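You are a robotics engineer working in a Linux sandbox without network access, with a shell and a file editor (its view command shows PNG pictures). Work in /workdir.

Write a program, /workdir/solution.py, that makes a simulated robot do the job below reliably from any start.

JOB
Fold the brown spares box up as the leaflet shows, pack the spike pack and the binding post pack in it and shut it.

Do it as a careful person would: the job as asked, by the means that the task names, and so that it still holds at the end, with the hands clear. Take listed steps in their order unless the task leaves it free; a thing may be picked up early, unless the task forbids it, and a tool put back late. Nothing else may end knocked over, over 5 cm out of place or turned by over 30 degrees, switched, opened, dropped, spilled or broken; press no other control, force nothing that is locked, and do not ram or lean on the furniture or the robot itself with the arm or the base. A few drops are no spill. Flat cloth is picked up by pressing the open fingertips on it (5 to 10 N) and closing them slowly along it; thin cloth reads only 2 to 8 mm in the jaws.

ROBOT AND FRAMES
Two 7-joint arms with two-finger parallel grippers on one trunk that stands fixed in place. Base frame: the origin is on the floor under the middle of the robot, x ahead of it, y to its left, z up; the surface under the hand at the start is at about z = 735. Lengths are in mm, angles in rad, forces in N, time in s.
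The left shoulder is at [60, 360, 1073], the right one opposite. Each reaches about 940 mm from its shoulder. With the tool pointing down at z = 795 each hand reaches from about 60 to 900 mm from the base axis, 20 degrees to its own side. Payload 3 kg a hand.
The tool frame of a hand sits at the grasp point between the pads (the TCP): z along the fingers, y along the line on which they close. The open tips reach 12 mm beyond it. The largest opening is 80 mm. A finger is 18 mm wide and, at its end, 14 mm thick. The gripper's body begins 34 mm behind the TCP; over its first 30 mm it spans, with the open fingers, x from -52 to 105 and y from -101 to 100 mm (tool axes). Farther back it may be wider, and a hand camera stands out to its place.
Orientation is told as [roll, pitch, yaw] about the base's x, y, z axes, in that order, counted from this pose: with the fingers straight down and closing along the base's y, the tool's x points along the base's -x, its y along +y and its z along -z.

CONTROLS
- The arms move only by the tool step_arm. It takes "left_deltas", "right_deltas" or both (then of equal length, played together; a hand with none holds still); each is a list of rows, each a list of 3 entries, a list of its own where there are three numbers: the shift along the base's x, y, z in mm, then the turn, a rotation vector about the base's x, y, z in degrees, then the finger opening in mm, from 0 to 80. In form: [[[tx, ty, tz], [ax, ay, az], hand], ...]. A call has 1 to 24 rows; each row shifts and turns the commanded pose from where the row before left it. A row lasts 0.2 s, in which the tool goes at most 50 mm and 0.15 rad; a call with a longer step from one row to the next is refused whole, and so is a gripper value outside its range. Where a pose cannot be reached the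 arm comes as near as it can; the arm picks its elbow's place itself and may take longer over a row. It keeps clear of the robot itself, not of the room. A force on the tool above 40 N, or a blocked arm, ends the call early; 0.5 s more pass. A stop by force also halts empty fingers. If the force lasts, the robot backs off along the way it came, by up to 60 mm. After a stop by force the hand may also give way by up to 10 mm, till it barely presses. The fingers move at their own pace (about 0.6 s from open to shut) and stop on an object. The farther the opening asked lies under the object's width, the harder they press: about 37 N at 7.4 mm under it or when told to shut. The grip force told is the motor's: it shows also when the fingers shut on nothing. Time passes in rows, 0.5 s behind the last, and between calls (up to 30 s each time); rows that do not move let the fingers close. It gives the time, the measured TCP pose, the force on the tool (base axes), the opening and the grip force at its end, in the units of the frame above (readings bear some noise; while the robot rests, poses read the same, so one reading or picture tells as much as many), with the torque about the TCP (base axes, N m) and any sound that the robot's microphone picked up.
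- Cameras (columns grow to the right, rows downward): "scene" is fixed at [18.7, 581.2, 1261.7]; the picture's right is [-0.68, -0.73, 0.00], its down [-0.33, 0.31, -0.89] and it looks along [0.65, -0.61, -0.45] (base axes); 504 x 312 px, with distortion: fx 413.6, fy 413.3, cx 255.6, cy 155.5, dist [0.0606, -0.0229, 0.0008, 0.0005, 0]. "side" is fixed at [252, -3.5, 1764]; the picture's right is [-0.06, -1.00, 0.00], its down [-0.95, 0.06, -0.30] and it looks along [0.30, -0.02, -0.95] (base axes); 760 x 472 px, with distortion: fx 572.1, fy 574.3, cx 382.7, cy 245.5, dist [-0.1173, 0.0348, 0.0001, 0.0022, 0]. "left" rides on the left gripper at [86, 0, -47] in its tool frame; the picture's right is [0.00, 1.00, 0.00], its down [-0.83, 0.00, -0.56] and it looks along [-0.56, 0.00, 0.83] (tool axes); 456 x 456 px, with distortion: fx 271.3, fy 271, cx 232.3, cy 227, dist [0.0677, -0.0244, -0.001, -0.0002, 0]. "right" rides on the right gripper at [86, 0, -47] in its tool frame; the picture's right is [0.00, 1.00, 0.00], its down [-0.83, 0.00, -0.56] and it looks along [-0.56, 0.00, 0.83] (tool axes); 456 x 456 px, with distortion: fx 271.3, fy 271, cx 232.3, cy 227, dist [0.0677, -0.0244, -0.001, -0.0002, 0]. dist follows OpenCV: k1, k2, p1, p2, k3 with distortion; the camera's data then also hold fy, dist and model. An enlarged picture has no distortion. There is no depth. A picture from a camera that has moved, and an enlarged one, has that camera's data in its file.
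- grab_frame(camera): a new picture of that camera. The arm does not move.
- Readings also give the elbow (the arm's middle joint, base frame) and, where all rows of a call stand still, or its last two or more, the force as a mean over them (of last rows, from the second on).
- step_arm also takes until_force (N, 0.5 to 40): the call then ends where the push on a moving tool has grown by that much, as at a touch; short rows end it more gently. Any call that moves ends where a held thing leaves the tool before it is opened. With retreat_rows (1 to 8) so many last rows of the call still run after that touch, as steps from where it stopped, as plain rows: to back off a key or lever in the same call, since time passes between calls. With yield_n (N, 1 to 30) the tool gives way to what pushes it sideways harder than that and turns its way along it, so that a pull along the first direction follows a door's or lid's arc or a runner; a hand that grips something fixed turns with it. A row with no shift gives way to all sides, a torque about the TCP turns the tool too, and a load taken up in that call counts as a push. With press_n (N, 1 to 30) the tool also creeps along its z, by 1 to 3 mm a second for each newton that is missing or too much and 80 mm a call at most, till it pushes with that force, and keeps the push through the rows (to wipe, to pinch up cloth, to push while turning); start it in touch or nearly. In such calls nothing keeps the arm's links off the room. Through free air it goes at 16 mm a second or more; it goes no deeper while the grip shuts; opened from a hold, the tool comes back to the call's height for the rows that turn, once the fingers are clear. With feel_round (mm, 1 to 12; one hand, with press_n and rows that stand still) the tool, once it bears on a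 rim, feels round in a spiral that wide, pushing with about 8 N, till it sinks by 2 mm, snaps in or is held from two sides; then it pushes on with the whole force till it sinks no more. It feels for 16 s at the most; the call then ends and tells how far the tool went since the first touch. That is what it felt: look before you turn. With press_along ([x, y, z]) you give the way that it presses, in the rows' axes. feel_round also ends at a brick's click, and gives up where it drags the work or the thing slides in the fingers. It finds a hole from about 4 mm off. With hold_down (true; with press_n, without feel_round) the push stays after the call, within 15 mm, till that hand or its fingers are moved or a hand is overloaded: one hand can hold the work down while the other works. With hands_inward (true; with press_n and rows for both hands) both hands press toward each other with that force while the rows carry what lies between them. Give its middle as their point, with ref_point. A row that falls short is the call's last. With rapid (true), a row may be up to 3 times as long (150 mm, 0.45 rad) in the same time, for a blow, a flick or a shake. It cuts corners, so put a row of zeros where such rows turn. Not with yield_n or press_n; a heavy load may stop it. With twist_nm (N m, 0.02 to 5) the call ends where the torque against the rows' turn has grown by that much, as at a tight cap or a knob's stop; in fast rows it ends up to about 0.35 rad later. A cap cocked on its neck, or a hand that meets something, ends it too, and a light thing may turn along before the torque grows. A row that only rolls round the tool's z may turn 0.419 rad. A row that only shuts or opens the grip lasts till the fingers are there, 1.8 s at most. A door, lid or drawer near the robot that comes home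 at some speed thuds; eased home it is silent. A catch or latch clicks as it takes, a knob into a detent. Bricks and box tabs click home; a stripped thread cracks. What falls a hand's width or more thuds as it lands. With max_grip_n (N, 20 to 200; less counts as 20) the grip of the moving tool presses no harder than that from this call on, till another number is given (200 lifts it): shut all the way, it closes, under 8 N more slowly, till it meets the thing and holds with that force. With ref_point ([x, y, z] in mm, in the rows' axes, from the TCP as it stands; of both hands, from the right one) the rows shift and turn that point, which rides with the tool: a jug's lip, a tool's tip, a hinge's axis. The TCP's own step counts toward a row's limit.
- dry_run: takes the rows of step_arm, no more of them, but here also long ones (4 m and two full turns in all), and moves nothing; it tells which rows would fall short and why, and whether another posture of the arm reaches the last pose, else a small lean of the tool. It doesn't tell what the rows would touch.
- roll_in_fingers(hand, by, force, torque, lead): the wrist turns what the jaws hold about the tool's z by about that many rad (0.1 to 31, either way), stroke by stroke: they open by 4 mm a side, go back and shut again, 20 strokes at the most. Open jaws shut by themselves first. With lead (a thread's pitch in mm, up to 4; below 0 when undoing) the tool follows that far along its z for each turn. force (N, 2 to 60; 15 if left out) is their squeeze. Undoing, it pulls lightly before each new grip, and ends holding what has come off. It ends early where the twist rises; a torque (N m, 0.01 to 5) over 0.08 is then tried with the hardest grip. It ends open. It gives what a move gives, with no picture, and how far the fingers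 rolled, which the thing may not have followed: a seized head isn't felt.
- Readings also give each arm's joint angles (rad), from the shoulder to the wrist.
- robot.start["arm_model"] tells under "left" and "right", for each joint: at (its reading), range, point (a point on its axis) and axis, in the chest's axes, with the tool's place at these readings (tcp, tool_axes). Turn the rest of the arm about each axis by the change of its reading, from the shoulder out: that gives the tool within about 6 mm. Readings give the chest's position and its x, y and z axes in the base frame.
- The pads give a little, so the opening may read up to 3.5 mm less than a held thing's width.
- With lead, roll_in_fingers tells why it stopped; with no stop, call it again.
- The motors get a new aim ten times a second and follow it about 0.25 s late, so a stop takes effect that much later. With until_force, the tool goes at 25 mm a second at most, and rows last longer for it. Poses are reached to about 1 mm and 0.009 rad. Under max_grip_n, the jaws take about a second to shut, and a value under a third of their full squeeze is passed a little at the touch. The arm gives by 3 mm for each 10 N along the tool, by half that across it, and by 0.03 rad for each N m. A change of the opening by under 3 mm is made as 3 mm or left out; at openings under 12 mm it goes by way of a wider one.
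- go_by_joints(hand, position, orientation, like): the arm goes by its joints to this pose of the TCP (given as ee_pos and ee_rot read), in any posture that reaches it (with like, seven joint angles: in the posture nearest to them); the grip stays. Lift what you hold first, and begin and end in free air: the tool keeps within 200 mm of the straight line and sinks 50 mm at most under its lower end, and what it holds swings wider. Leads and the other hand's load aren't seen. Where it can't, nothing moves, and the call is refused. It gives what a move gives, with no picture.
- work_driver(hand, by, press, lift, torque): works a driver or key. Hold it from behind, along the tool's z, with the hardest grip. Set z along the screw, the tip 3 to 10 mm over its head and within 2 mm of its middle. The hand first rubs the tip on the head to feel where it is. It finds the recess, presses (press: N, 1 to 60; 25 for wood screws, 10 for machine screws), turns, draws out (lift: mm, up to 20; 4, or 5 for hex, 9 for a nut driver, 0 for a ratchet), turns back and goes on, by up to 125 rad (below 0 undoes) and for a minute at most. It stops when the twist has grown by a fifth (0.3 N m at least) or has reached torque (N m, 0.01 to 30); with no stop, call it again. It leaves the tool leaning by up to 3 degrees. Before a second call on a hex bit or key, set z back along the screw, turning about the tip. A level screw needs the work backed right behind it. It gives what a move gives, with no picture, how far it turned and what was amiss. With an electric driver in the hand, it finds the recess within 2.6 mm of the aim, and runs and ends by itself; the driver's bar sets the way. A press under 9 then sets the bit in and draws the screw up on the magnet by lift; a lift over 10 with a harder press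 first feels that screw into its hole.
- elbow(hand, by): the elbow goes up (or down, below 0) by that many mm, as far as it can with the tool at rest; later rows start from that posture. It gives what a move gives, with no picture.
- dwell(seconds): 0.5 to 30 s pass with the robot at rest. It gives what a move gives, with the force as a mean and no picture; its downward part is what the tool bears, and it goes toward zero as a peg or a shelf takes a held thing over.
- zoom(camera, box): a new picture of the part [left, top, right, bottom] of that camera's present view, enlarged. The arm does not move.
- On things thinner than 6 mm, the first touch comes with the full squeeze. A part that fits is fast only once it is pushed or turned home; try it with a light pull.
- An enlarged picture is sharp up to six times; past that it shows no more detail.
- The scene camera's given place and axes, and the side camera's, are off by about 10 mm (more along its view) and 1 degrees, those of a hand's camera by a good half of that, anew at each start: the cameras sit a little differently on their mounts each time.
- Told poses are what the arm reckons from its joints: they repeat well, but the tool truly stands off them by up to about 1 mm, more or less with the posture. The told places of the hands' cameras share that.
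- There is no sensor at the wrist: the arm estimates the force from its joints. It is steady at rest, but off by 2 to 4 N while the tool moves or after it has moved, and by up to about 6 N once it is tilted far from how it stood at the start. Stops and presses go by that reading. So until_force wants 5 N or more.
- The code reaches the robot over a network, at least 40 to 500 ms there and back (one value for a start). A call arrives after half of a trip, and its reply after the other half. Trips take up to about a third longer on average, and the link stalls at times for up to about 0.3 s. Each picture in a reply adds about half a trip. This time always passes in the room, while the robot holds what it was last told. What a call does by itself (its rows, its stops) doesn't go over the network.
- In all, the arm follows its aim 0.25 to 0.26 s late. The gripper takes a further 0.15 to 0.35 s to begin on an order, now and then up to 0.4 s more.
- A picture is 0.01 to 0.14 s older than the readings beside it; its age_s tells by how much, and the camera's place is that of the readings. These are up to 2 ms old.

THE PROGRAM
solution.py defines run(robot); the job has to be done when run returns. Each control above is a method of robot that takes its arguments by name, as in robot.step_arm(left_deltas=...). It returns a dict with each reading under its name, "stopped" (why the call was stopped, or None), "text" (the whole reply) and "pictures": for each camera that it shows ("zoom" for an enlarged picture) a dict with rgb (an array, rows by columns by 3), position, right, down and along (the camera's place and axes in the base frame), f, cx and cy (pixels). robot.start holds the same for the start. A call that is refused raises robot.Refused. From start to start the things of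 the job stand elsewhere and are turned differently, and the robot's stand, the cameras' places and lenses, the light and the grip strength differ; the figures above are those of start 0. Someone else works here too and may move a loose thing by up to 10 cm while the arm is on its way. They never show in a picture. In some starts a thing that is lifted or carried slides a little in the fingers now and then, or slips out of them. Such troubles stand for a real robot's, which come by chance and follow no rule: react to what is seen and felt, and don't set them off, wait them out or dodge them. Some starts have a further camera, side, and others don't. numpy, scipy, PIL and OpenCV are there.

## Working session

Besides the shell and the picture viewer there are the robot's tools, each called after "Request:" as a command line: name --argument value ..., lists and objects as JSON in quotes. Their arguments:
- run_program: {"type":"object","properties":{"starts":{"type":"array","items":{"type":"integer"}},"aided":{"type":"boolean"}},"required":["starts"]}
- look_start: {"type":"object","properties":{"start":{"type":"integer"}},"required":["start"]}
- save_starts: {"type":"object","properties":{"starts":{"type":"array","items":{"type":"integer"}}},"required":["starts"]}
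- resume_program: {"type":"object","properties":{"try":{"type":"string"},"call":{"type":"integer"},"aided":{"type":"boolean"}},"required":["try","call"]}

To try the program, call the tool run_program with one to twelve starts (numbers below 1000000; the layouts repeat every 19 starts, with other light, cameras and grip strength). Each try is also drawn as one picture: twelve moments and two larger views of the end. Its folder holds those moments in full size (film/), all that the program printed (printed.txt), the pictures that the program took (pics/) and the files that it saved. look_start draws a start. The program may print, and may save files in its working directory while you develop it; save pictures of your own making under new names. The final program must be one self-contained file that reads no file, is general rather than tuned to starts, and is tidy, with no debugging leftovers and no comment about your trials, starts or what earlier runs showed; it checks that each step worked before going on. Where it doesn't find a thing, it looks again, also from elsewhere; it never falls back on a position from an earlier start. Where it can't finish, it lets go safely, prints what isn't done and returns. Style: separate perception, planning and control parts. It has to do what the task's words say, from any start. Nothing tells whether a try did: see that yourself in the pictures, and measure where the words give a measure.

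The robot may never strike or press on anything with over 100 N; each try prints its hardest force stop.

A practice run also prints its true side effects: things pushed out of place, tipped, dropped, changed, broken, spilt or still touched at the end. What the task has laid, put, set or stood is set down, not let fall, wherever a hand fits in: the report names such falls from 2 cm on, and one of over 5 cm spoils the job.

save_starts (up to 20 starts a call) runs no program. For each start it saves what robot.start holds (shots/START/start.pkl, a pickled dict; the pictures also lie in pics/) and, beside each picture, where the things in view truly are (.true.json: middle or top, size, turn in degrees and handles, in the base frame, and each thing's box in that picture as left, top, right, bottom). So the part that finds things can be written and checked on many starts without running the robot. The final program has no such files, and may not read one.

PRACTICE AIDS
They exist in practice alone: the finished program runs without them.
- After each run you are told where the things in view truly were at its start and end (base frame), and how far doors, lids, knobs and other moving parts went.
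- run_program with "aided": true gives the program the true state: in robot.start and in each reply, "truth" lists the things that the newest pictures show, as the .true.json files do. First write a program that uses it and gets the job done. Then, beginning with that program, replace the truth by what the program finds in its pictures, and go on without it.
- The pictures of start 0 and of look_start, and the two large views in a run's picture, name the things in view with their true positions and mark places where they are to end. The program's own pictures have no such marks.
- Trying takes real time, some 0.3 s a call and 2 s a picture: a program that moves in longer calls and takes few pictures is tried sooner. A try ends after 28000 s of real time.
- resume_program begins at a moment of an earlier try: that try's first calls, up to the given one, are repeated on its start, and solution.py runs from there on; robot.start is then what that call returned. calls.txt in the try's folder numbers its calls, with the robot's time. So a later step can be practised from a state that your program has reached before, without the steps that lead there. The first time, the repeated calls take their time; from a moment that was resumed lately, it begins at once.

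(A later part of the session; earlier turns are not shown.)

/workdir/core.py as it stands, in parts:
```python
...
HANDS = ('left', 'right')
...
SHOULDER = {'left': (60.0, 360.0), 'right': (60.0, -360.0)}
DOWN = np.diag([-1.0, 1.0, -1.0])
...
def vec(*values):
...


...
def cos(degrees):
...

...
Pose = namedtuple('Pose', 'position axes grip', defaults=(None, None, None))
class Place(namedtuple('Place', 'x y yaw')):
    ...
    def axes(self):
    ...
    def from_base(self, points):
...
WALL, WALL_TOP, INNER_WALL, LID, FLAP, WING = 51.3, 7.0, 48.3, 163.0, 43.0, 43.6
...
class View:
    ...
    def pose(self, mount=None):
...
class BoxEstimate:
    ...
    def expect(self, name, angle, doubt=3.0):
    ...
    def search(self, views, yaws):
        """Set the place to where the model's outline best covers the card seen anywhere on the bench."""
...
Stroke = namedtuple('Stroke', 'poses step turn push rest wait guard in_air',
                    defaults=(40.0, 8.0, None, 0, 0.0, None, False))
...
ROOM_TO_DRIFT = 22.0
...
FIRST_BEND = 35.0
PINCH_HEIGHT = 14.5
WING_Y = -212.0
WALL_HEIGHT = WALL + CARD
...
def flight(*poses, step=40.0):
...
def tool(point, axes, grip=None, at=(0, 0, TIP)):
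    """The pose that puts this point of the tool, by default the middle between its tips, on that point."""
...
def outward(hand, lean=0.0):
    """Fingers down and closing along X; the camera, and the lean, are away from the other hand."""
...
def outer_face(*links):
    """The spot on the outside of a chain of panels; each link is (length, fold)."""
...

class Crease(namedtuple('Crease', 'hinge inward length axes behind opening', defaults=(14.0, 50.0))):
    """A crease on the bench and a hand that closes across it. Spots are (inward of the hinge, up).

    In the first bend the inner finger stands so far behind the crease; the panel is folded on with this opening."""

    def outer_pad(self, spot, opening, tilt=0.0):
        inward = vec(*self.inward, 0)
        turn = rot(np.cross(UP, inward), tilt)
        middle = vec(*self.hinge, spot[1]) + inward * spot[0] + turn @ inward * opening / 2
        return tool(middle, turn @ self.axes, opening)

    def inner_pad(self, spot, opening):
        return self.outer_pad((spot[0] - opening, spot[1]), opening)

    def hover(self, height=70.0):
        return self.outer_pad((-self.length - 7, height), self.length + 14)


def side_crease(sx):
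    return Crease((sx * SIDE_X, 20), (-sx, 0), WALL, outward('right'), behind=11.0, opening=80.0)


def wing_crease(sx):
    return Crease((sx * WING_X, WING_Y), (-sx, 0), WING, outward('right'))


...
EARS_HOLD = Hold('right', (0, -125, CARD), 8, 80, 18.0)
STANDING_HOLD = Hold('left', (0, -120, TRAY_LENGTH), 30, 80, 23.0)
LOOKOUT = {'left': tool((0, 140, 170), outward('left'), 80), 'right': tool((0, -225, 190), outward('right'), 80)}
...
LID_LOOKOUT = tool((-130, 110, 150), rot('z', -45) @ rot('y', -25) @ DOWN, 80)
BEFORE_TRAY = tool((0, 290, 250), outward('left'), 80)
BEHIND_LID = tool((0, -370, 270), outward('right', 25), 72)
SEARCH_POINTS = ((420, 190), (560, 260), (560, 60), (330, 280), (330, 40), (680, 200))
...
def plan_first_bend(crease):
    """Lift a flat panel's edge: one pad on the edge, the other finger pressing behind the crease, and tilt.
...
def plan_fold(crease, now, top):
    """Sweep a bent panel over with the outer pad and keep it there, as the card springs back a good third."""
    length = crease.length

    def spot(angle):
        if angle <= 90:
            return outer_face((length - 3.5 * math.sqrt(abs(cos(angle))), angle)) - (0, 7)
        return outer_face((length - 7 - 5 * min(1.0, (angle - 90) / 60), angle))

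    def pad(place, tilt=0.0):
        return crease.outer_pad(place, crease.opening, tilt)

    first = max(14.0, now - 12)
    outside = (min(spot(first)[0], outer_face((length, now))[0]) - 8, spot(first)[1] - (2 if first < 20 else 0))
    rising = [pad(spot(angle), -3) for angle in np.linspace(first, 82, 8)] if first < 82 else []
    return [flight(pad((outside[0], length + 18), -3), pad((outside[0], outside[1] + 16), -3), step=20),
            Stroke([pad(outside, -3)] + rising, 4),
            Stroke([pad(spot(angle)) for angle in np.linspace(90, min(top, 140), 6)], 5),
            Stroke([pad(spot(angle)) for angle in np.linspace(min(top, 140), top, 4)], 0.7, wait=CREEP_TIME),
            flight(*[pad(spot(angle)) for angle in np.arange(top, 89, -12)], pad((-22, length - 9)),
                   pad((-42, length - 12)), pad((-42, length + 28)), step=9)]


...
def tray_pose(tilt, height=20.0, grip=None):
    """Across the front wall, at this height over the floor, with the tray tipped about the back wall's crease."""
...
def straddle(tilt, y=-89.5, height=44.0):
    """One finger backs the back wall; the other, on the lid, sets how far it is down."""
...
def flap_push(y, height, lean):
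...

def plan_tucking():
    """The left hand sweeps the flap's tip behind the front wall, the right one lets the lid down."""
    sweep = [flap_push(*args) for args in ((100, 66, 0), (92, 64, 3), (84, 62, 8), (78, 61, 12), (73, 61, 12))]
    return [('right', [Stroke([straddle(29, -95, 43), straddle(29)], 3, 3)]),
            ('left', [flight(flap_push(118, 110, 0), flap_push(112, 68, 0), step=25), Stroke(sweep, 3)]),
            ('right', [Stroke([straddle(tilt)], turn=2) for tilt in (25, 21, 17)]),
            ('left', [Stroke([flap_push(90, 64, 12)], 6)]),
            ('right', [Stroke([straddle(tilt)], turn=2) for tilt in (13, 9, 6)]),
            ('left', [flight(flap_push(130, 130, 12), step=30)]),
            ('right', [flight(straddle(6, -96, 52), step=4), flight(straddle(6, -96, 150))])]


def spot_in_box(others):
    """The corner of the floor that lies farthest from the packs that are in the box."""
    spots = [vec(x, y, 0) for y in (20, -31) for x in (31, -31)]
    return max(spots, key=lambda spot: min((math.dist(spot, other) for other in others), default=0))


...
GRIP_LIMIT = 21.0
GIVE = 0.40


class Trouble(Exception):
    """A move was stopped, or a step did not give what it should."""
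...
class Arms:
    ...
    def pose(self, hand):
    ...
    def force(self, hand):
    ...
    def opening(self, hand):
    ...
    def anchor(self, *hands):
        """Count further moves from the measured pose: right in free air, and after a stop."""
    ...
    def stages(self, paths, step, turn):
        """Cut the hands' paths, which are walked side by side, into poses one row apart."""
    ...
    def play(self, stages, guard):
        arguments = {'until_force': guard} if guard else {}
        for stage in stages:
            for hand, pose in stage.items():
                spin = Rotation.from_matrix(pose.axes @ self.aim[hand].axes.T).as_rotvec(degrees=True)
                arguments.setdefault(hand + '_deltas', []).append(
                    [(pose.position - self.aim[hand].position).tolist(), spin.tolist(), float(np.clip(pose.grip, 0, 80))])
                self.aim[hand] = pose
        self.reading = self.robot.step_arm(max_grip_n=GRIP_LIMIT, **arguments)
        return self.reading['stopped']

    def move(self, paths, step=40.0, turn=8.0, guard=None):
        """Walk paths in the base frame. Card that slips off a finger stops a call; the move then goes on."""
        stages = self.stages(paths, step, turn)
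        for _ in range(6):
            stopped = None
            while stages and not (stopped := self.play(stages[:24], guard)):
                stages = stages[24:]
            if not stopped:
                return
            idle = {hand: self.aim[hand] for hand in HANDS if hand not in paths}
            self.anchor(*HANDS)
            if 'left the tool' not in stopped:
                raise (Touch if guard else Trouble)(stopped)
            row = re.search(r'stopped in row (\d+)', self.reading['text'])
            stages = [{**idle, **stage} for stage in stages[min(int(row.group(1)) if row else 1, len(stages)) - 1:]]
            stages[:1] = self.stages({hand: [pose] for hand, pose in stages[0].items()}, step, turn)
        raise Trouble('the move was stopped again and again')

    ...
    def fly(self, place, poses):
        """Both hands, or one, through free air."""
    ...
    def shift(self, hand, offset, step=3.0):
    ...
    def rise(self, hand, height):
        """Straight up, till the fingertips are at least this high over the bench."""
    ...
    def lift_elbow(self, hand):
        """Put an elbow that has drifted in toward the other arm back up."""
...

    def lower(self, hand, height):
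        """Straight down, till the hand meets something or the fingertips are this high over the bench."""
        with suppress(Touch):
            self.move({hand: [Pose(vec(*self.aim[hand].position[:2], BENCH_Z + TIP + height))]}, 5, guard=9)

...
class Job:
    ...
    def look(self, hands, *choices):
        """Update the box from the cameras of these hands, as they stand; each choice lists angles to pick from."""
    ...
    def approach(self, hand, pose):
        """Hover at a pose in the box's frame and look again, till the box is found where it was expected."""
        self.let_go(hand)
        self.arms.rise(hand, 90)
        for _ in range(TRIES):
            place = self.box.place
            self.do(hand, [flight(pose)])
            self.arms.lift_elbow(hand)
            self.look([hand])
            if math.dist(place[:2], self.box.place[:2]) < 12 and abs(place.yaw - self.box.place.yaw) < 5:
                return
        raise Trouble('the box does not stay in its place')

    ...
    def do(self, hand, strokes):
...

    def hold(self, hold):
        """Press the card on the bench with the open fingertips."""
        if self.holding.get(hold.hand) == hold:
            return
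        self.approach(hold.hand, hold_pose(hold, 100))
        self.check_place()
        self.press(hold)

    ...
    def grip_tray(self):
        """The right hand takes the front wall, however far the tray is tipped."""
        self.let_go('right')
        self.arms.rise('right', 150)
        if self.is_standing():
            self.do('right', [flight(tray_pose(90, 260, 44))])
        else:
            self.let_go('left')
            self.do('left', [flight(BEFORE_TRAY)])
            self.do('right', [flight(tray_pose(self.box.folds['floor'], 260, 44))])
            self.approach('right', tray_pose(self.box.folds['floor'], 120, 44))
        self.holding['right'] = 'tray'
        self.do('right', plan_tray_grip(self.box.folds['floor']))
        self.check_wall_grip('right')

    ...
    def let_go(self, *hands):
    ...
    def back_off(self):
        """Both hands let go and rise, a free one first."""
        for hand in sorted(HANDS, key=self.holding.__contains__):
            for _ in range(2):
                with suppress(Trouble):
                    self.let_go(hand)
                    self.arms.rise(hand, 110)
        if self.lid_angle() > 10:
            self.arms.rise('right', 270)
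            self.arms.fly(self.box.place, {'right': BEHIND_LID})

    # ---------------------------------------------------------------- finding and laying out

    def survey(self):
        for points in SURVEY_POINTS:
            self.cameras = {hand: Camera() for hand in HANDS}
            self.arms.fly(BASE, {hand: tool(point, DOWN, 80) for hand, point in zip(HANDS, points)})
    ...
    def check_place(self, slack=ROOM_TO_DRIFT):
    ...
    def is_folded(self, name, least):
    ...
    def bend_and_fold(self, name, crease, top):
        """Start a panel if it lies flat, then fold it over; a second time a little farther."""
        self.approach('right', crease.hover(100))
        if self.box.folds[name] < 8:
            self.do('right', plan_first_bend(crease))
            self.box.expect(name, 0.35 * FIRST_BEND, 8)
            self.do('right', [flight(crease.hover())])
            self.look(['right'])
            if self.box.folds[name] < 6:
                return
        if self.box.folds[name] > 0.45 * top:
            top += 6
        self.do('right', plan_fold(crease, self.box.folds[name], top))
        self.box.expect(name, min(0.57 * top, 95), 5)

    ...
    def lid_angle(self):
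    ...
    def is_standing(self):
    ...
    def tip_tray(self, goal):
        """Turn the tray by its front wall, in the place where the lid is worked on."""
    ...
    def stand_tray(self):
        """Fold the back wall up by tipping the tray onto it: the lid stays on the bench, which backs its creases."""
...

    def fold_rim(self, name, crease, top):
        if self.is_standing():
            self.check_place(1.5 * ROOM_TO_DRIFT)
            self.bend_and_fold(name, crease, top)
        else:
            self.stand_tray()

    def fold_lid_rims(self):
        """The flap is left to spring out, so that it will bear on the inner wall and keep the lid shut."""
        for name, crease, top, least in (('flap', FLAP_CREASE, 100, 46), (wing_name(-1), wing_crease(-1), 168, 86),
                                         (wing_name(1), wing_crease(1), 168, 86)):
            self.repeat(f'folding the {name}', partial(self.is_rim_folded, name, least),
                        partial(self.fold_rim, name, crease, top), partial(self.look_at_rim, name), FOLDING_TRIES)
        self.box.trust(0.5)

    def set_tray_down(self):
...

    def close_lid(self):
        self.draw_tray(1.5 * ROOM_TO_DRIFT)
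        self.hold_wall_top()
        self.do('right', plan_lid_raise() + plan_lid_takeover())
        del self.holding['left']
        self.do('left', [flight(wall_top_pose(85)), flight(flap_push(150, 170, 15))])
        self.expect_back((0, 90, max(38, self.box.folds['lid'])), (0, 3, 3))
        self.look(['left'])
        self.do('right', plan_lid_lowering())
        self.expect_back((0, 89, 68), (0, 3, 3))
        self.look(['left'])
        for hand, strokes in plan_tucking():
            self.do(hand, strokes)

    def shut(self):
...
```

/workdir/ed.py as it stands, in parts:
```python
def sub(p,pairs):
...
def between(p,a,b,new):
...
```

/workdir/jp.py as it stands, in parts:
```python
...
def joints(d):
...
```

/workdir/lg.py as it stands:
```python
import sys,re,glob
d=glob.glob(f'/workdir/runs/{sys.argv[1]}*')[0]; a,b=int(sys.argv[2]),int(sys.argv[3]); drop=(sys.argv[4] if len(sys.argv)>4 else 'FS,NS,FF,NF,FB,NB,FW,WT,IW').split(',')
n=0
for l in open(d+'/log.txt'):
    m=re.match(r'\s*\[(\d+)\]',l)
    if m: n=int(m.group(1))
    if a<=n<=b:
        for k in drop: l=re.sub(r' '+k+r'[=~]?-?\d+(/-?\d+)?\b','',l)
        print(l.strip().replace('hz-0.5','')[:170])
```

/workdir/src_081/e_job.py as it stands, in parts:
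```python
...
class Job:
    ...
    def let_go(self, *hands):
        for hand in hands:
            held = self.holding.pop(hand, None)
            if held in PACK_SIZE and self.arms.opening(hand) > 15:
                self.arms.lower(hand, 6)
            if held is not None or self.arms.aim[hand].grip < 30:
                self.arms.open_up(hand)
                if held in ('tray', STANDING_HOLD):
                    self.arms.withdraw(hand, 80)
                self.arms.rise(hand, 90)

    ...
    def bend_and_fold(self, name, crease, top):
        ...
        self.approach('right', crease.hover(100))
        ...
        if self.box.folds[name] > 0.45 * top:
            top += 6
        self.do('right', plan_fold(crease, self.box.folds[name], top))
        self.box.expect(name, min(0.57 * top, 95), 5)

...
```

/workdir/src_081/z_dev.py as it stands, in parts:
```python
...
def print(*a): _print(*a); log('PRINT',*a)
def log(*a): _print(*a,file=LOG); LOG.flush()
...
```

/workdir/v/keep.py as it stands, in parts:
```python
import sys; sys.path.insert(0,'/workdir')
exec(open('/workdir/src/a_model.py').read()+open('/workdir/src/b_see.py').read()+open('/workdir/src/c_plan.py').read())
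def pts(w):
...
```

```bash
cd /workdir && python3 lg.py 082_start191 301 345 FS,NS,FF,NF,FB,NB,FW,WT,IW,FL,NWG | cut -c1-175 | grep -v '^pack' | head -48; python3 - <<'E'
from jp import joints
import numpy as np
np.set_printoptions(precision=2,suppress=True,linewidth=200)
J=joints('runs/082_start191')
for n in (295,305,306,307): 
    if n in J: print(n,*J[n])
E
```

```text
[301] 665s R(-105,-211,109.7) F0,-0,-0 w50 g0 | BW=91 | box 619 -12 9.6 z87 
[302] 667s R(-0,-308,150.2) F0,-0,-2 w80 g0 | BW=91 | box 619 -13 9.5 z87 
[303] LOOK r at 618 -11 9.4 err -1.1 1.8 -0.1 q 0.92 0.92 BW92/91 TILT92
[304] 670s R(108,-212,100.7) F1,1,-2 w58 g0 | BW=91 | box 618 -13 9.8 z87 
[305] LOOK r at 618 -11 9.6 err -0.5 1.7 -0.3 q 0.89 BW92/91 TILT92
[306] 672s R(106,-211,45.9) F2,-1,0 w58 g0 | BW=91 | box 618 -13 9.8 z87 
!! right hand out of reach, approached as far as the arm can: row 4 (row 4: the arm would meet the other arm; short by 18.0 mm and 0.0 rad)
[307] 673s R(105,-211,46.3) F2,-1,0 w58 g0 | BW=91 | box 618 -13 9.8 z87 
!! right hand out of reach, approached as far as the arm can: row 2 (row 2: the arm would meet the other arm; short by 3.0 mm and 0.0 rad)
[308] 675s R(105,-211,46.3) F2,-1,0 w58 g0 | BW=91 | box 618 -13 9.8 z87 
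[309] 676s R(105,-211,46.1) F2,-1,0 w52 g0 | BW=91 | box 618 -13 9.8 z87 
[310] 680s R(101,-210,60.9) F0,-2,0 w52 g0 | BW=91 | box 618 -13 9.8 z87 
[311] 682s R(119,-211,75.6) F-1,0,0 w52 g0 | BW=91 | box 618 -13 9.9 z87 
[312] 684s R(119,-211,76.0) F-1,0,0 w72 g0 | BW=91 | box 618 -13 9.9 z87 
[313] 685s R(118,-211,123.7) F2,-1,0 w58 g0 | BW=91 | box 617 -13 10.0 z87 
[314] LOOK r at 617 -11 9.5 err -0.0 1.8 -0.5 q 0.94 BW91/91 FWG3/0 TILT92
[315] 687s R(-1,-309,150.7) F0,-1,-1 w80 g0 | BW=91 | box 619 -13 9.5 z87 
[316] LOOK r at 618 -11 9.4 err -0.6 2.0 -0.1 q 0.90 0.89 BW91/91 FWG-2/0 TILT91
[317] 690s R(108,-212,99.2) F-0,-0,0 w58 g0 | BW=91 | box 618 -13 9.9 z87 
[318] LOOK r at 617 -11 9.6 err -0.9 1.5 -0.1 q 0.91 BW91/91 FWG1/0 TILT92
[319] 692s R(105,-211,46.3) F1,-1,1 w58 g0 | BW=91 | box 618 -12 9.6 z87 
!! right hand out of reach, approached as far as the arm can: row 4 (row 4: the arm would meet the other arm; short by 18.0 mm and 0.0 rad)
[320] 692s R(105,-211,46.1) F1,-1,1 w58 g0 | BW=91 | box 618 -12 9.6 z87 
!! right hand out of reach, approached as far as the arm can: row 1 (row 1: the arm would meet the other arm; short by 3.0 mm and 0.0 rad)
[321] 694s R(105,-211,46.1) F1,-1,1 w58 g0 | BW=91 | box 618 -12 9.6 z87 
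[322] 696s R(105,-211,46.4) F1,-1,1 w52 g0 | BW=91 | box 618 -12 9.6 z87 
[323] 700s R(101,-210,61.7) F-1,0,2 w52 g0 | BW=91 | box 618 -12 9.6 z87 
[324] 702s R(118,-210,75.7) F-2,1,0 w52 g0 | BW=91 | box 618 -12 9.6 z87 
[325] 704s R(119,-210,76.6) F-2,0,0 w72 g0 | BW=91 | box 618 -12 9.6 z87 
[326] 705s R(118,-210,125.1) F1,0,1 w58 g0 | BW=91 | box 618 -12 9.8 z87 
[327] LOOK r at 617 -11 9.5 err -0.9 1.2 -0.3 q 0.94 BW91/91 FWG4/0 TILT92
[328] 707s R(-1,-308,149.4) F0,-1,0 w80 g0 | BW=91 | box 619 -12 9.4 z87 
[329] LOOK r at 618 -10 9.4 err -1.0 1.8 -0.0 q 0.90 0.90 BW92/91 FWG-2/0 TILT91
[330] 709s R(108,-211,100.2) F-0,1,-0 w58 g0 | BW=91 | box 618 -12 9.6 z87 
[331] LOOK r at 617 -11 9.5 err -1.1 1.1 -0.1 q 0.89 BW91/91 FWG0/0 TILT92
[332] 711s R(106,-211,45.7) F1,0,-1 w58 g0 | BW=91 | box 618 -12 9.6 z87 
!! right hand out of reach, approached as far as the arm can: row 4 (row 4: the arm would meet the other arm; short by 18.0 mm and 0.0 rad)
[333] 716s R(100,-210,45.9) F1,-1,-1 w58 g0 | BW=91 | box 618 -12 9.6 z87 
[334] 717s R(95,-211,35.4) F1,-0,-1 w58 g0 | BW=91 | box 618 -12 9.6 z87 
[335] 719s R(95,-211,35.7) F0,0,-1 w52 g0 | BW=91 | box 618 -12 9.6 z87 
[336] 722s R(90,-211,50.7) F-0,-1,-1 w52 g0 | BW=91 | box 617 -12 9.7 z87 
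[337] 724s R(108,-211,65.3) F-1,-1,0 w52 g0 | BW=91 | box 617 -12 9.7 z87 
[338] 726s R(108,-211,65.6) F-1,-1,0 w72 g0 | BW=91 | box 617 -12 9.7 z87 
[339] 727s R(107,-210,114.1) F2,1,-0 w58 g0 | BW=91 | box 617 -12 9.7 z87 
[340] LOOK r at 617 -12 9.5 err -0.3 0.8 -0.2 q 0.92 BW91/91 FWG3/0 TILT92
[341] 729s R(-1,-309,150.1) F2,1,-1 w80 g0 | BW=91 | box 618 -12 9.6 z87 
[342] LOOK r at 618 -11 9.4 err -0.1 1.6 -0.2 q 0.92 0.92 BW92/91 FWG-2/0 TILT92
[343] 731s R(107,-212,100.2) F1,-2,-1 w58 g0 | BW=91 | box 617 -12 9.7 z87 
295 [ 325.  282. 1247.] [ 0.1   0.8   0.68  1.61 -0.04  0.56 -1.  ] [ 297.1 -434.1 1285.8] [-0.51  0.65  0.68  2.2  -0.87  0.51 -0.89]
306 [ 325.  282. 1247.] [ 0.09  0.8   0.68  1.61 -0.04  0.56 -1.  ] [ 371.1 -461.  1077. ] [-0.56  1.49  1.32  1.34 -1.42  1.37 -0.98]
307 [ 325.  282. 1247.] [ 0.09  0.8   0.68  1.61 -0.04  0.56 -1.  ] [ 369.8 -461.1 1078. ] [-0.56  1.49  1.32  1.35 -1.42  1.37 -0.98]
```

```bash
cd /workdir && for d in runs/082_* runs/077_* runs/081*; do python3 - "$d" <<'E'
import sys,re,collections
d=sys.argv[1]; step=0; C=collections.Counter(); n=0
for l in open(d+'/log.txt'):
    if m:=re.match(r'==== (\d+)',l): step=int(m.group(1))
    if '!!' in l and 'heard' not in l and 'stopped in row' not in l:
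        C[(step,re.sub(r'row \d+|rows [\d, -]+','',l.strip())[3:10]+re.sub(r'row \d+','',l.strip())[58:150])]+=1
if C: print(d[5:],*[f'\n   {k[0]} x{v} {k[1]}' for k,v in list(C.items())[:6]])
E
done | cut -c1-140; grep -h -m1 -A3 'out of reach' runs/082_start191/texts.txt | cut -c1-600 | head -5
```

```text
082_start191 
   6 x11 right han:  (: the arm would meet the other arm; short by 18.0 mm and 0.0 rad) 
   6 x5 right han:  (: the arm would meet the other arm; short by 3.0 mm and 0.0 rad) 
   6 x1 right han:  (: the arm would meet the other arm; short by 16.0 mm and 0.0 rad)
082_start194 
   2 x1 right han:  
   3 x1 right han:  
   4 x2 left han:  (: the arm would meet the other arm; short by 3.0 mm and 0.0 rad) 
   5 x2 right han:  
   5 x1 right han:  (: the arm would meet the other arm; short by 6.0 mm and 0.0 rad) 
   5 x1 right han:  (: the arm would meet the other arm; short by 9.0 mm and 0.052 rad)
082_start195 
   5 x1 right han:  
   6 x11 right han: 
082_start199 
   4 x2 left han:  (: the arm would meet the other arm; short by 3.0 mm and 0.0 rad)
082_start205 
   5 x1 right han:  
   6 x1 left han:  (: the arm would meet the other arm; short by 10.0 mm and 0.0 rad) 
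   9 x1 left han: 
077_start119 
   2 x1 right han:  
   3 x1 right han:  
   5 x1 right han:  
   6 x1 right han: 
077_start123 
   4 x1 left han:  (: the arm would meet the other arm; short by 3.0 mm and 0.0 rad)
077_start129 
   3 x1 right han:  
   4 x1 left han:  (: the arm would meet the other arm; short by 3.0 mm and 0.0 rad)
right hand out of reach, approached as far as the arm can: row 4 (row 4: the arm would meet the other arm; short by 18.0 mm and 0.0 rad)
right joints allow a turn about the tool's z of: [0.524, -2.618]
chest position: [-0.2, -0.0, 1073.2]
chest axes: [[1.0, 0.0, 0.0003], [0.0, 1.0, -0.0001], [-0.0003, 0.0001, 1.0]]
```

```bash
cd /workdir && grep -h '!!' runs/082_start194/log.txt runs/082_start205/log.txt runs/077_start119/log.txt| grep -v 'heard\|stopped in\|would meet' | cut -c1-200 | sort | uniq -c; grep -B2 -A3 'would meet' runs/082_start199/log.txt | cut -c1-130; awk '/^==== 306$/,/^==== 307$/' runs/082_start191/texts.txt | cut -c1-300 | head -12; grep -h 'step_arm' runs/082_start191/calls.txt | sed -n '1p' | cut -c1-200
```

```text
      1     !! left hand out of reach, approached as far as the arm can: row 1
     19     !! right hand out of reach, approached as far as the arm can: row 1
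    [193] 405s L(22,35,86.3) F2,2,-1 w69 g0 | FS=85 NS=90 FF=85 NF=85 FB=88 NB=90 WT=7 IW=-2 | box 548 -193 3.3
    [194] 409s L(22,17,69.0) F0,2,0 w69 g0 | FS=85 NS=90 FF=85 NF=85 FB=88 NB=90 WT=7 IW=-2 | box 548 -193 3.3
    !! left hand out of reach, approached as far as the arm can: row 8 (row 8: the arm would meet the other arm; short by 3.0 mm a
    [195] 415s L(22,17,69.0) F1,1,0 w69 g0 R(-91,-56,27.2) F-1,-0,13 w3 g23 | FS=85 NS=90 FF=85 NF=85 FB=88 NB=90 WT=7 IW=-2 | box
    [196] 418s L(21,111,80.8) F0,1,1 w69 g0 | FS=85 NS=90 FF=85 NF=85 FB=88 NB=90 WT=7 IW=-2 | box 548 -193 3.3
    [197] 420s L(21,193,131.0) F2,0,-0 w50 g0 | FS=85 NS=90 FF=85 NF=85 FB=88 NB=90 WT=7 IW=-2 | box 548 -193 3.3
--
    [213] 455s L(22,36,85.3) F1,4,0 w69 g1 | FS=85 NS=90 FF=91 NF=90 FB=88 NB=90 FW=90 WT=22 IW=7 | box 550 -195 2.3
    [214] 457s L(22,23,74.6) F1,7,2 w69 g2 | FS=85 NS=90 FF=93 NF=92 FB=88 NB=90 FW=91 WT=45 IW=12 | box 551 -195 1.8
    !! left hand out of reach, approached as far as the arm can: row 7 (row 7: the arm would meet the other arm; short by 3.0 mm a
    [215] 463s L(22,22,74.3) F1,6,2 w69 g2 R(-92,-56,27.4) F0,-0,11 w3 g23 | FS=85 NS=90 FF=93 NF=92 FB=88 NB=90 FW=91 WT=46 IW=12
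    [216] 466s L(20,114,85.0) F-1,1,-0 w69 g0 | FS=85 NS=90 FF=85 NF=87 FB=88 NB=90 FW=51 WT=24 | box 550 -194 2.5
    [217] 468s L(20,195,135.9) F1,3,1 w50 g0 | FS=85 NS=90 FF=85 NF=87 FB=88 NB=90 FW=51 WT=24 | box 549 -194 2.8
==== 306
clock: 672.3
left_ee_pos: [632.7, -131.3, 925.5]
left_ee_rot: [0.002, -0.534, -1.567]
left_force: [5.4, -1.5, 17.2]
left_torque: [-0.05, 0.63, -0.17]
left_opening: 78.9
left_grasp_force: 0.2
left_joint angles: [0.094, 0.801, 0.684, 1.609, -0.038, 0.56, -0.998]
left_elbow: [325.0, 282.0, 1247.0]
right_ee_pos: [758.6, -202.7, 792.9]
right_ee_rot: [0.03, 0.0, 1.733]
1 1.4 s step_arm
```

```bash
cd /workdir && python3 - <<'E'
import re,glob
for d in sorted(glob.glob('runs/08[12]*')+glob.glob('runs/077*')):
    L=open(d+'/log.txt').read(); i=max(L.find('==== 9'),L.find('shut the lid'))
    if i<0: continue
    ls=[l for l in L[i:].split('\n') if re.match(r'\s+\[\d+\] \d+s',l)]
    k=[j for j,l in enumerate(ls) if re.search(r's L\(-?\d,(7\d|8\d),(5[6-9]|6[0-3])\.\d\).*w40.*LID=[67]\d',l)]
    if not k: continue
    f=lambda l:' '.join(re.findall(r'(?:BW|LID|FL)[=~]\d+',l)).replace('=','')
    j=k[0]; print(d[5:8],d[-3:],f(ls[j-1]),'|',re.search(r'L\(.*?\) F\S+',ls[j]).group(0),f(ls[j]),'|',*[re.search(r' F(\S+)',l).group(1) for l in ls[j+1:j+4]],'|',f(ls[j+3]))
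E
```

```text
077 114 BW90 LID64 FL55 | L(2,85,60.8) F-1,16,6 BW84 LID68 FL76 | -5,-19,13 1,-1,5 0,-4,3 | BW87 LID83 FL104
077 115 BW90 LID65 FL56 | L(-0,78,59.4) F0,6,-1 BW86 LID69 FL98 | -0,-1,9 2,-2,2 4,-5,5 | BW87 LID82 FL111
077 116 BW90 LID65 FL57 | L(-0,78,59.0) F2,6,0 BW85 LID70 FL94 | 1,-2,8 2,-3,9 2,-2,2 | BW87 LID83 FL108
077 119 BW90 LID65 FL55 | L(-0,78,59.1) F-1,8,2 BW87 LID68 FL97 | -3,-3,9 2,-1,1 -3,-4,6 | BW88 LID80 FL112
077 122 BW90 LID64 FL56 | L(0,77,59.7) F-0,5,-0 BW85 LID70 FL95 | -1,-2,8 -3,-1,11 -1,-4,5 | BW88 LID79 FL113
077 123 BW90 LID66 FL57 | L(1,82,59.5) F-0,3,-2 BW89 LID66 FL94 | -3,-2,7 1,1,2 3,-1,1 | BW87 LID84 FL95
077 124 BW90 LID65 FL55 | L(1,79,58.4) F2,5,0 BW85 LID70 FL92 | -5,-3,10 -0,-1,10 -1,-2,3 | BW87 LID83 FL108
077 126 BW90 LID67 FL57 | L(1,80,59.8) F-1,3,1 BW90 LID65 FL97 | -1,-4,9 0,-3,2 1,-3,2 | BW87 LID85 FL94
077 127 BW90 LID66 FL57 | L(-0,80,58.8) F-1,4,-1 BW89 LID66 FL97 | -4,-6,10 1,-3,5 -2,-4,5 | BW87 LID83 FL107
077 129 BW90 LID66 FL58 | L(1,80,59.2) F0,6,0 BW88 LID67 FL94 | -2,-5,10 1,-3,2 0,-4,2 | BW87 LID83 FL106
077 t25 BW90 LID65 FL56 | L(1,79,59.1) F1,4,-0 BW88 LID67 FL97 | -3,-5,8 -2,-6,10 1,-5,6 | BW89 LID79 FL112
081 114 BW90 LID64 FL55 | L(-1,79,58.9) F0,5,1 BW85 LID70 FL91 | -2,-6,7 -1,-2,10 0,-3,1 | BW87 LID83 FL106
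082 196 BW90 LID65 FL56 | L(0,79,59.6) F2,6,-0 BW88 LID67 FL96 | -3,-5,11 -0,-2,5 1,-3,8 | BW90 LID77 FL113
082 197 BW90 LID66 FL57 | L(-1,80,59.4) F-0,6,1 BW89 LID66 FL96 | -1,-7,8 2,-2,3 1,-2,2 | BW87 LID83 FL108
082 199 BW90 LID65 FL52 | L(1,79,59.2) F1,9,0 BW85 LID70 FL92 | -3,-2,7 -0,2,4 -1,-2,2 | BW87 LID82 FL107
082 201 BW90 LID66 FL54 | L(1,77,59.6) F-1,6,2 BW88 LID67 FL101 | -2,-5,7 -4,-6,11 -4,-7,10 | BW90 LID75 FL114
082 204 BW90 LID66 FL56 | L(-1,82,58.9) F-1,6,0 BW88 LID66 FL93 | 1,-5,6 1,-2,2 -2,-2,1 | BW87 LID84 FL96
082 205 BW90 LID67 FL54 | L(-1,81,58.8) F1,4,-0 BW89 LID67 FL96 | -2,-5,8 -1,-3,7 0,-2,1 | BW87 LID84 FL95
082 206 BW90 LID65 FL48 | L(1,86,59.0) F0,19,3 BW84 LID69 FL74 | -2,-13,13 -6,-20,21 -2,-3,2 | BW85 LID70 FL64
082 207 BW90 LID65 FL54 | L(1,79,58.9) F-0,8,-0 BW85 LID70 FL93 | -4,-3,12 -4,-2,15 -0,-2,5 | BW87 LID83 FL107
082 208 BW90 LID67 FL55 | L(2,82,58.9) F2,5,0 BW89 LID66 FL95 | -2,-5,8 -4,-6,11 -1,-4,3 | BW87 LID84 FL94
```

```bash
cd /workdir && python3 - <<'E'
from ed import *
sub('c_plan.py',[
("WING_Y = -212.0","WING_Y = -216.0"),
("""class Crease(namedtuple('Crease', 'hinge inward length axes behind opening', defaults=(14.0, 50.0))):
    \"\"\"A crease on the bench and a hand that closes across it. Spots are (inward of the hinge, up).

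    In the first bend the inner finger stands so far behind the crease; the panel is folded on with this opening.\"\"\"
""","""class Crease(namedtuple('Crease', 'hinge inward length axes behind opening started', defaults=(14.0, 50.0, 9.0))):
    \"\"\"A crease on the bench and a hand that closes across it. Spots are (inward of the hinge, up).

    In the first bend the inner finger stands so far behind the crease. Once the panel is seen to have started
    by so many degrees, it is folded on with this opening.\"\"\"
"""),
("behind=11.0, opening=80.0)","behind=11.0, opening=80.0, started=7.0)"),
("WING, outward('right'))","WING, outward('right'), started=11.5)"),
("TRAY_LENGTH), 30, 80, 23.0)","TRAY_LENGTH), 45, 80, 25.0)"),
("BEFORE_TRAY = tool((0, 290, 250), outward('left'), 80)\n",""),
("""            return outer_face((length - 3.5 * math.sqrt(abs(cos(angle))), angle)) - (0, 7)
""","""            return outer_face((length, angle)) + (np.interp(angle, (14, 50), (3.5, 0.5)), -7)
"""),
("""    outside = (min(spot(first)[0], outer_face((length, now))[0]) - 8, spot(first)[1] - (2 if first < 20 else 0))
""","""    outside = (min(spot(first)[0], outer_face((length, now))[0]) - 8, spot(first)[1] - (2.5 if first < 20 else 0))
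"""),
])
between('c_plan.py','def plan_tucking():','def spot_in_box','''def plan_flap_sweep(tilt):
    """The right hand sets the lid's height; the left one sweeps the flap's tip behind the front wall."""
    sweep = [flap_push(*args) for args in ((100, 66, 0), (92, 64, 3), (84, 62, 8), (78, 61, 12), (73, 61, 12))]
    return [('right', [Stroke([straddle(29, -95, 43), straddle(29), straddle(tilt)], 3, 3)]),
            ('left', [flight(flap_push(118, 110, 0), flap_push(112, 68, 0), step=25), Stroke(sweep, 3)])]


def plan_flap_release():
    """Straight back: a finger that rose would take the flap's tip up with it."""
    return [flight(flap_push(92, 62, 5), flap_push(118, 66, 0), step=6)]


def plan_tucking():
    """The right hand lets the lid down, and the left one leaves the flap once its tip is behind the front wall."""
    return [('right', [Stroke([straddle(tilt)], turn=2) for tilt in (21, 17)]),
            ('left', [Stroke([flap_push(90, 64, 12)], 6)]),
            ('right', [Stroke([straddle(tilt)], turn=2) for tilt in (13, 9, 6)]),
            ('left', [flight(flap_push(130, 130, 12), step=30)]),
            ('right', [flight(straddle(6, -96, 52), step=4), flight(straddle(6, -96, 150))])]


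''')
sub('d_ctl.py',[
("GIVE = 0.40\n","GIVE = 0.40\nPARKING = {'left': (430.0, 470.0, 1020.0), 'right': (430.0, -470.0, 1020.0)}\n"),
("""        return self.reading['stopped']

""","""        return self.reading['stopped'] or ('out of reach' if 'out of reach' in self.reading['text'] else None)

"""),
("""            idle = {hand: self.aim[hand] for hand in HANDS if hand not in paths}
""","""            if stopped == 'out of reach':
                self.anchor(*paths)
                if all(math.dist(pose.position, self.aim[hand].position) < 15 for hand, pose in stages[-1].items()):
                    return
                raise Trouble('the arm does not get there')
            idle = {hand: self.aim[hand] for hand in HANDS if hand not in paths}
"""),
("""    def lower(self, hand, height):""",'''    def is_twisted(self, hand):
        """Whether the shoulder has gone over to its other posture, in which it soon meets its limits."""
        joints = self.reading[hand + '_joint angles']
        return joints[1] < 0 and abs(joints[2]) > 1.2

    def park(self, hand):
        """Take a hand aside and give its arm the plain posture, with the elbow up."""
        position = PARKING[hand]
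        turn = math.atan2(position[1] - SHOULDER[hand][1], position[0] - SHOULDER[hand][0])
        self.rise(hand, 150)
        self.move({hand: [Pose(vec(*position), DOWN)]})
        with suppress(self.robot.Refused):
            self.reading = self.robot.go_by_joints(hand=hand, position=list(position), orientation=[0, 0, 0],
                                                   like=[turn, -0.3, 0, 2.5, 0, 1.0, turn])
        self.anchor(hand)

    def lower(self, hand, height):'''),
])
sub('e_job.py',[
("""            self.do(hand, [flight(pose)])
            self.arms.lift_elbow(hand)
""","""            self.do(hand, [flight(pose)])
            if self.arms.is_twisted(hand):
                self.arms.park(hand)
                self.do(hand, [flight(pose)])
            self.arms.lift_elbow(hand)
"""),
("""        self.let_go('right')
        self.arms.rise('right', 150)
        if self.is_standing():
            self.do('right', [flight(tray_pose(90, 260, 44))])
        else:
            self.let_go('left')
            self.do('left', [flight(BEFORE_TRAY)])
""","""        self.let_go('right')
        if self.is_standing():
            self.arms.rise('right', 150)
            if self.arms.is_twisted('right'):
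                self.arms.park('right')
            self.do('right', [flight(tray_pose(90, 260, 44))])
        else:
            self.let_go('left')
            for hand in HANDS:
                self.arms.park(hand)
"""),
("""        if self.lid_angle() > 10:
            self.arms.rise('right', 270)
            self.arms.fly(self.box.place, {'right': BEHIND_LID})

    # ---------------------------------------------------------------- finding""","""        if self.lid_angle() > 10:
            with suppress(Trouble):
                self.go_behind_lid()

    def go_behind_lid(self):
        self.arms.rise('right', 270)
        self.arms.fly(self.box.place, {'right': BEHIND_LID})

    # ---------------------------------------------------------------- finding"""),
("""        self.let_go('left')
        self.arms.rise('right', 270)
        self.arms.fly(self.box.place, {'right': BEHIND_LID})
""","""        self.let_go('left')
        self.go_behind_lid()
"""),
("""        \"\"\"Start a panel if it lies flat, then fold it over; a second time a little farther.\"\"\"
        self.approach('right', crease.hover(100))
        if self.box.folds[name] < 8:
            self.do('right', plan_first_bend(crease))
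            self.box.expect(name, 0.35 * FIRST_BEND, 8)
            self.do('right', [flight(crease.hover())])
            self.look(['right'])
            if self.box.folds[name] < 6:
                return
""","""        \"\"\"Start a panel till it is steep enough to be swept up, then fold it over; a second time a little farther.\"\"\"
        self.approach('right', crease.hover(100))
        for _ in range(3):
            if self.is_folded(name, crease.started):
                break
            self.do('right', plan_first_bend(crease))
            self.box.expect(name, 0.35 * FIRST_BEND, 8)
            self.do('right', [flight(crease.hover())])
            self.look(['right'])
        if not self.is_folded(name, crease.started - 3):
            return
"""),
("""    def fold_rim(self, name, crease, top):
        if self.is_standing():
            self.check_place(1.5 * ROOM_TO_DRIFT)
            self.bend_and_fold(name, crease, top)
        else:
            self.stand_tray()
""","""    def is_steady(self):
        \"\"\"Whether the standing tray is still square, and well under the hand that holds it.\"\"\"
        hand = self.box.place.from_base(self.arms.aim['left'].position)
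        return abs(self.box.place.yaw) < 6 and hand[1] > STANDING_HOLD.spot[1] - 5

    def fold_rim(self, name, crease, top):
        if not self.is_standing():
            self.stand_tray()
        elif self.is_steady():
            self.bend_and_fold(name, crease, top)
        else:
            self.set_tray_down()
"""),
("FLAP_CREASE, 100, 46)","FLAP_CREASE, 100, 50)"),
("""        self.let_go('left')
        self.do('left', [flight(BEFORE_TRAY)])
        self.tip_tray(0)
""","""        self.let_go('left')
        self.arms.park('left')
        self.tip_tray(0)
"""),
("""        for hand, strokes in plan_tucking():
            self.do(hand, strokes)
""","""        self.sweep_flap()
        self.take_turns(plan_tucking())
"""),
("""    def close_lid(self):
""","""    def sweep_flap(self):
        \"\"\"A flap that points too straight at the finger jams on it; it is then tried with the lid lower.\"\"\"
        for tilt in (25, 22, 19):
            self.take_turns(plan_flap_sweep(tilt))
            if self.arms.force('left') @ self.box.place.axes[:, 1] < 14:
                return
            self.do('left', plan_flap_release())
        raise Trouble('the flap does not turn in')

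    def close_lid(self):
"""),
("""    def hold(self, hold):""","""    def take_turns(self, turns):
        for hand, strokes in turns:
            self.do(hand, strokes)

    def hold(self, hold):"""),
])
E
cat ed.py; python3 build.py dev && python3 -m pyflakes core.py 2>&1 | head
```

```text
def sub(p,pairs):
    p='/workdir/src/'+p; s=open(p).read()
    for a,b in pairs:
        assert s.count(a)==1,(p,a,s.count(a))
        s=s.replace(a,b)
    open(p,'w').write(s)
def between(p,a,b,new):
    p='/workdir/src/'+p; s=open(p).read(); i=s.index(a); j=s.index(b,i) if b else len(s); open(p,'w').write(s[:i]+new+s[j:])
python3.13: No module named pyflakes
```

```bash
cd /workdir && python3 - <<'E'
from ed import *
between('c_plan.py','def plan_flap_release():','def plan_tucking','')
sub('e_job.py',[
("            top += 6\n","            top *= 1.035\n"),
("""                self.arms.lower(hand, 6)
""","""                self.arms.lower(hand, 6)
            if held == 'flap':
                self.arms.shift(hand, 40 * self.box.place.axes[:, 1], 6)
"""),
("""            self.take_turns(plan_flap_sweep(tilt))
""","""            self.holding['left'] = 'flap'
            self.take_turns(plan_flap_sweep(tilt))
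"""),
("""            self.do('left', plan_flap_release())
""","""            self.let_go('left')
"""),
("""        self.take_turns(plan_tucking())
""","""        self.take_turns(plan_tucking())
        del self.holding['left']
"""),
])
E
python3 build.py dev
```

```text
(no output)
```

Request:
run_program --starts '[210,213,214,224,225,229,232,233,243,244]' --aided true

```text
start 210: the program ran to its end; ended at 948 s after 455 calls; force stops 1, the hardest at 40 N; side effects: none; picture: runs/083_start210/film.png
truly, at the start (base frame, mm): brown spares box middle [686.0, -162.0, 736.0], turned 163.0 degrees; spike pack middle [844.0, 124.0, 746.0], turned -135.0 degrees; brown spares box inside top [685.0, -163.0, 738.0], turned 163.0 degrees; binding post pack middle [632.0, 113.0, 746.0], turned 3.0 degrees; oak diffuser block middle [680.0, 395.0, 760.0], turned -85.0 degrees; brown spares box lid middle [620.0, -371.0, 736.0], turned to 0.0 degrees (shut 90.0, open 0.0); brown spares box back wall middle [652.0, -269.0, 736.0], turned to -0.0 degrees (shut 90.0, open 0.0); brown spares box right lid wing middle [517.0, -343.0, 736.0], turned to 0.0 degrees (shut 90.0, open 0.0); brown spares box right back ear middle [541.0, -234.0, 736.0], turned to 0.0 degrees (shut 90.0, open 0.0); oak diffuser block middle [680.0, 475.0, 780.0], turned -90.0 degrees; brown spares box left lid wing middle [722.0, -406.0, 736.0], turned to 0.0 degrees (shut 90.0, open 0.0); brown spares box lid flap middle [590.0, -469.0, 736.0], turned to 0.0 degrees (shut 90.0, open 0.0); brown spares box left back ear middle [764.0, -303.0, 736.0], turned to 0.0 degrees (shut 90.0, open 0.0); cherry diffuser block middle [805.0, 395.0, 775.0], turned -86.0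 degrees; brown spares box right side middle [574.0, -127.0, 736.0], turned to 0.0 degrees (shut 90.0, open 0.0); brown spares box left side middle [797.0, -196.0, 736.0], turned to 0.0 degrees (shut 90.0, open 0.0)
truly, at the end (base frame, mm): brown spares box middle [635.0, -15.0, 736.0], turned 179.0 degrees; spike pack middle [666.0, 3.0, 749.0], turned 89.0 degrees; brown spares box inside top [635.0, -17.0, 738.0], turned 179.0 degrees; binding post pack middle [603.0, -48.0, 749.0], turned -90.0 degrees; brown spares box right front ear middle [573.0, 69.0, 762.0], turned to 89.6 degrees (shut 90.0, open 0.0); brown spares box wall top middle [636.0, 68.0, 788.0], turned to 86.1 degrees (shut 90.0, open 0.0); brown spares box right side middle [543.0, -14.0, 762.0], turned to 89.7 degrees (shut 90.0, open 0.0); brown spares box right lid wing middle [550.0, -19.0, 764.0], turned to 94.9 degrees (shut 90.0, open 0.0); brown spares box front wall middle [636.0, 72.0, 762.0], turned to 89.4 degrees (shut 90.0, open 0.0); brown spares box inner wall middle [636.0, 64.0, 763.0], turned to 93.1 degrees (shut 90.0, open 0.0); brown spares box lid middle [635.0, -22.0, 784.0], turned to 94.6 degrees (shut 90.0, open 0.0); brown spares box left front ear middle [698.0, 68.0, 762.0], turned to 89.6 degrees (shut 90.0, open 0.0); brown spares box right back ear middle [571.0, -98.0, 762.0], turned to 89.5 degrees (shut 90.0, open 0.0); brown spares box back wall middle [634.0, -103.0, 762.0], turned to 87.7 degrees (shut 90.0, open 0.0); brown spares box left lid wing middle [721.0, -21.0, 764.0], turned to 92.7 degrees (shut 90.0, open 0.0); brown spares box left side middle [727.0, -16.0, 762.0], turned to 89.7 degrees (shut 90.0, open 0.0)
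truly, parts that move: brown spares box lid turns from 90 (shut) to 0 (open) degrees: 0 at the start, -1.1 to 94.6 on the way, 94.6 at the end; brown spares box back wall turns from 90 (shut) to 0 (open) degrees: -0 at the start, -1.8 to 90.8 on the way, 87.7 at the end; brown spares box right lid wing turns from 90 (shut) to 0 (open) degrees: 0 at the start, 0 to 165.5 on the way, 94.9 at the end; brown spares box right back ear turns from 90 (shut) to 0 (open) degrees: 0 at the start, -50.1 to 149.6 on the way, 89.5 at the end; brown spares box left lid wing turns from 90 (shut) to 0 (open) degrees: 0 at the start, 0 to 165.2 on the way, 92.7 at the end; brown spares box lid flap turns from 90 (shut) to 0 (open) degrees: 0 at the start, 0 to 112.8 on the way, 85.1 at the end; brown spares box left back ear turns from 90 (shut) to 0 (open) degrees: 0 at the start, -39.2 to 148.6 on the way, 89.5 at the end; brown spares box right side turns from 90 (shut) to 0 (open) degrees: 0 at the start, 0 to 154 on the way, 89.7 at the end
folding the far side: stopped in row 16 (right hand): the force on the tool passed its limit at 40 N (the readings are from after the stop); the commanded pose is now the measured one
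DONE 945.1

start 213: the program ran to its end; ended at 879 s after 399 calls; force stops 1, the hardest at 40 N; side effects: none; picture: runs/083_start213/film.png
truly, at the start (base frame, mm): brown spares box middle [514.0, -275.0, 736.0], turned 151.0 degrees; spike pack middle [533.0, 135.0, 746.0], turned -153.0 degrees; brown spares box inside top [513.0, -277.0, 738.0], turned 151.0 degrees; binding post pack middle [560.0, 38.0, 746.0], turned 142.0 degrees; brown spares box left back ear middle [562.0, -430.0, 736.0], turned to 0.0 degrees (shut 90.0, open 0.0); brown spares box back wall middle [459.0, -374.0, 736.0], turned to -0.0 degrees (shut 90.0, open 0.0); brown spares box right front ear middle [466.0, -120.0, 736.0], turned to -0.0 degrees (shut 90.0, open 0.0); brown spares box left lid wing middle [500.0, -522.0, 736.0], turned to 0.0 degrees (shut 90.0, open 0.0); brown spares box lid middle [408.0, -467.0, 736.0], turned to 0.0 degrees (shut 90.0, open 0.0); brown spares box left side middle [616.0, -332.0, 736.0], turned to 0.0 degrees (shut 90.0, open 0.0); brown spares box inner wall middle [596.0, -127.0, 736.0], turned to -0.0 degrees (shut 90.0, open 0.0); brown spares box wall top middle [582.0, -152.0, 736.0], turned to -0.0 degrees (shut 90.0, open 0.0); brown spares box front wall middle [568.0, -177.0, 736.0], turned to -0.0 degrees (shut 90.0, open 0.0); brown spares box right back ear middle [357.0, -317.0, 736.0], turned to 0.0 degrees (shut 90.0, open 0.0); oak diffuser block middle [480.0, 345.0, 760.0], turned -85.0 degrees; brown spares box right lid wing middle [313.0, -419.0, 736.0], turned to 0.0 degrees (shut 90.0, open 0.0)
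truly, at the end (base frame, mm): brown spares box middle [493.0, -131.0, 736.0], turned 179.0 degrees; spike pack middle [526.0, -113.0, 749.0], turned 89.0 degrees; brown spares box inside top [493.0, -133.0, 738.0], turned 179.0 degrees; binding post pack middle [462.0, -162.0, 749.0], turned 89.0 degrees; brown spares box right front ear middle [432.0, -46.0, 762.0], turned to 89.6 degrees (shut 90.0, open 0.0); brown spares box wall top middle [494.0, -47.0, 788.0], turned to 86.4 degrees (shut 90.0, open 0.0); brown spares box right side middle [401.0, -129.0, 762.0], turned to 89.8 degrees (shut 90.0, open 0.0); brown spares box right lid wing middle [408.0, -134.0, 764.0], turned to 95.8 degrees (shut 90.0, open 0.0); brown spares box front wall middle [494.0, -44.0, 762.0], turned to 89.4 degrees (shut 90.0, open 0.0); brown spares box inner wall middle [494.0, -51.0, 763.0], turned to 92.8 degrees (shut 90.0, open 0.0); brown spares box lid flap middle [494.0, -56.0, 760.0], turned to 85.1 degrees (shut 90.0, open 0.0); brown spares box lid middle [493.0, -138.0, 784.0], turned to 94.6 degrees (shut 90.0, open 0.0); brown spares box left front ear middle [557.0, -48.0, 762.0], turned to 89.6 degrees (shut 90.0, open 0.0); brown spares box back wall middle [491.0, -218.0, 762.0], turned to 87.7 degrees (shut 90.0, open 0.0); brown spares box left lid wing middle [578.0, -137.0, 764.0], turned to 93.8 degrees (shut 90.0, open 0.0); brown spares box left side middle [584.0, -132.0, 762.0], turned to 89.7 degrees (shut 90.0, open 0.0)
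truly, parts that move: brown spares box left back ear turns from 90 (shut) to 0 (open) degrees: 0 at the start, -58.5 to 149.4 on the way, 89.5 at the end; brown spares box back wall turns from 90 (shut) to 0 (open) degrees: -0 at the start, -1.4 to 90.8 on the way, 87.7 at the end; brown spares box right front ear turns from 90 (shut) to 0 (open) degrees: -0 at the start, -70.1 to 145.3 on the way, 89.6 at the end; brown spares box left lid wing turns from 90 (shut) to 0 (open) degrees: 0 at the start, 0 to 163.9 on the way, 93.8 at the end; brown spares box lid turns from 90 (shut) to 0 (open) degrees: 0 at the start, -1 to 94.6 on the way, 94.6 at the end; brown spares box left side turns from 90 (shut) to 0 (open) degrees: 0 at the start, 0 to 156.7 on the way, 89.7 at the end; brown spares box inner wall turns from 90 (shut) to 0 (open) degrees: -0 at the start, -0.3 to 110.3 on the way, 92.8 at the end; brown spares box wall top turns from 90 (shut) to 0 (open) degrees: -0 at the start, -0.4 to 98.2 on the way, 86.4 at the end
laying out: stopped in row 16 (right hand): the force on the tool passed its limit at 40 N (the readings are from after the stop); the commanded pose is now the measured one
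DONE 876.4

start 214: the program ran to its end; ended at 1346 s after 633 calls; force stops 1, the hardest at 40 N; side effects: none; picture: runs/083_start214/film.png
truly, at the start (base frame, mm): brown spares box middle [476.0, -203.0, 736.0], turned -170.0 degrees; spike pack middle [511.0, 77.0, 746.0], turned 121.0 degrees; brown spares box inside top [476.0, -205.0, 738.0], turned -170.0 degrees; binding post pack middle [389.0, 77.0, 746.0], turned 69.0 degrees; brown spares box back wall middle [496.0, -314.0, 736.0], turned to -0.0 degrees (shut 90.0, open 0.0); brown spares box left side middle [591.0, -182.0, 736.0], turned to 0.0 degrees (shut 90.0, open 0.0); brown spares box left back ear middle [611.0, -292.0, 736.0], turned to 0.0 degrees (shut 90.0, open 0.0); brown spares box right side middle [361.0, -225.0, 736.0], turned to 0.0 degrees (shut 90.0, open 0.0); brown spares box front wall middle [456.0, -93.0, 736.0], turned to -0.0 degrees (shut 90.0, open 0.0); brown spares box right back ear middle [381.0, -334.0, 736.0], turned to 0.0 degrees (shut 90.0, open 0.0); brown spares box left front ear middle [571.0, -72.0, 736.0], turned to -0.0 degrees (shut 90.0, open 0.0); brown spares box wall top middle [450.0, -65.0, 736.0], turned to -0.0 degrees (shut 90.0, open 0.0); brown spares box lid middle [515.0, -419.0, 736.0], turned to 0.0 degrees (shut 90.0, open 0.0); cherry diffuser block middle [605.0, 395.0, 775.0], turned -86.0 degrees; oak diffuser block middle [480.0, 395.0, 760.0], turned -85.0 degrees; brown spares box left lid wing middle [621.0, -403.0, 736.0], turned to 0.0 degrees (shut 90.0, open 0.0)
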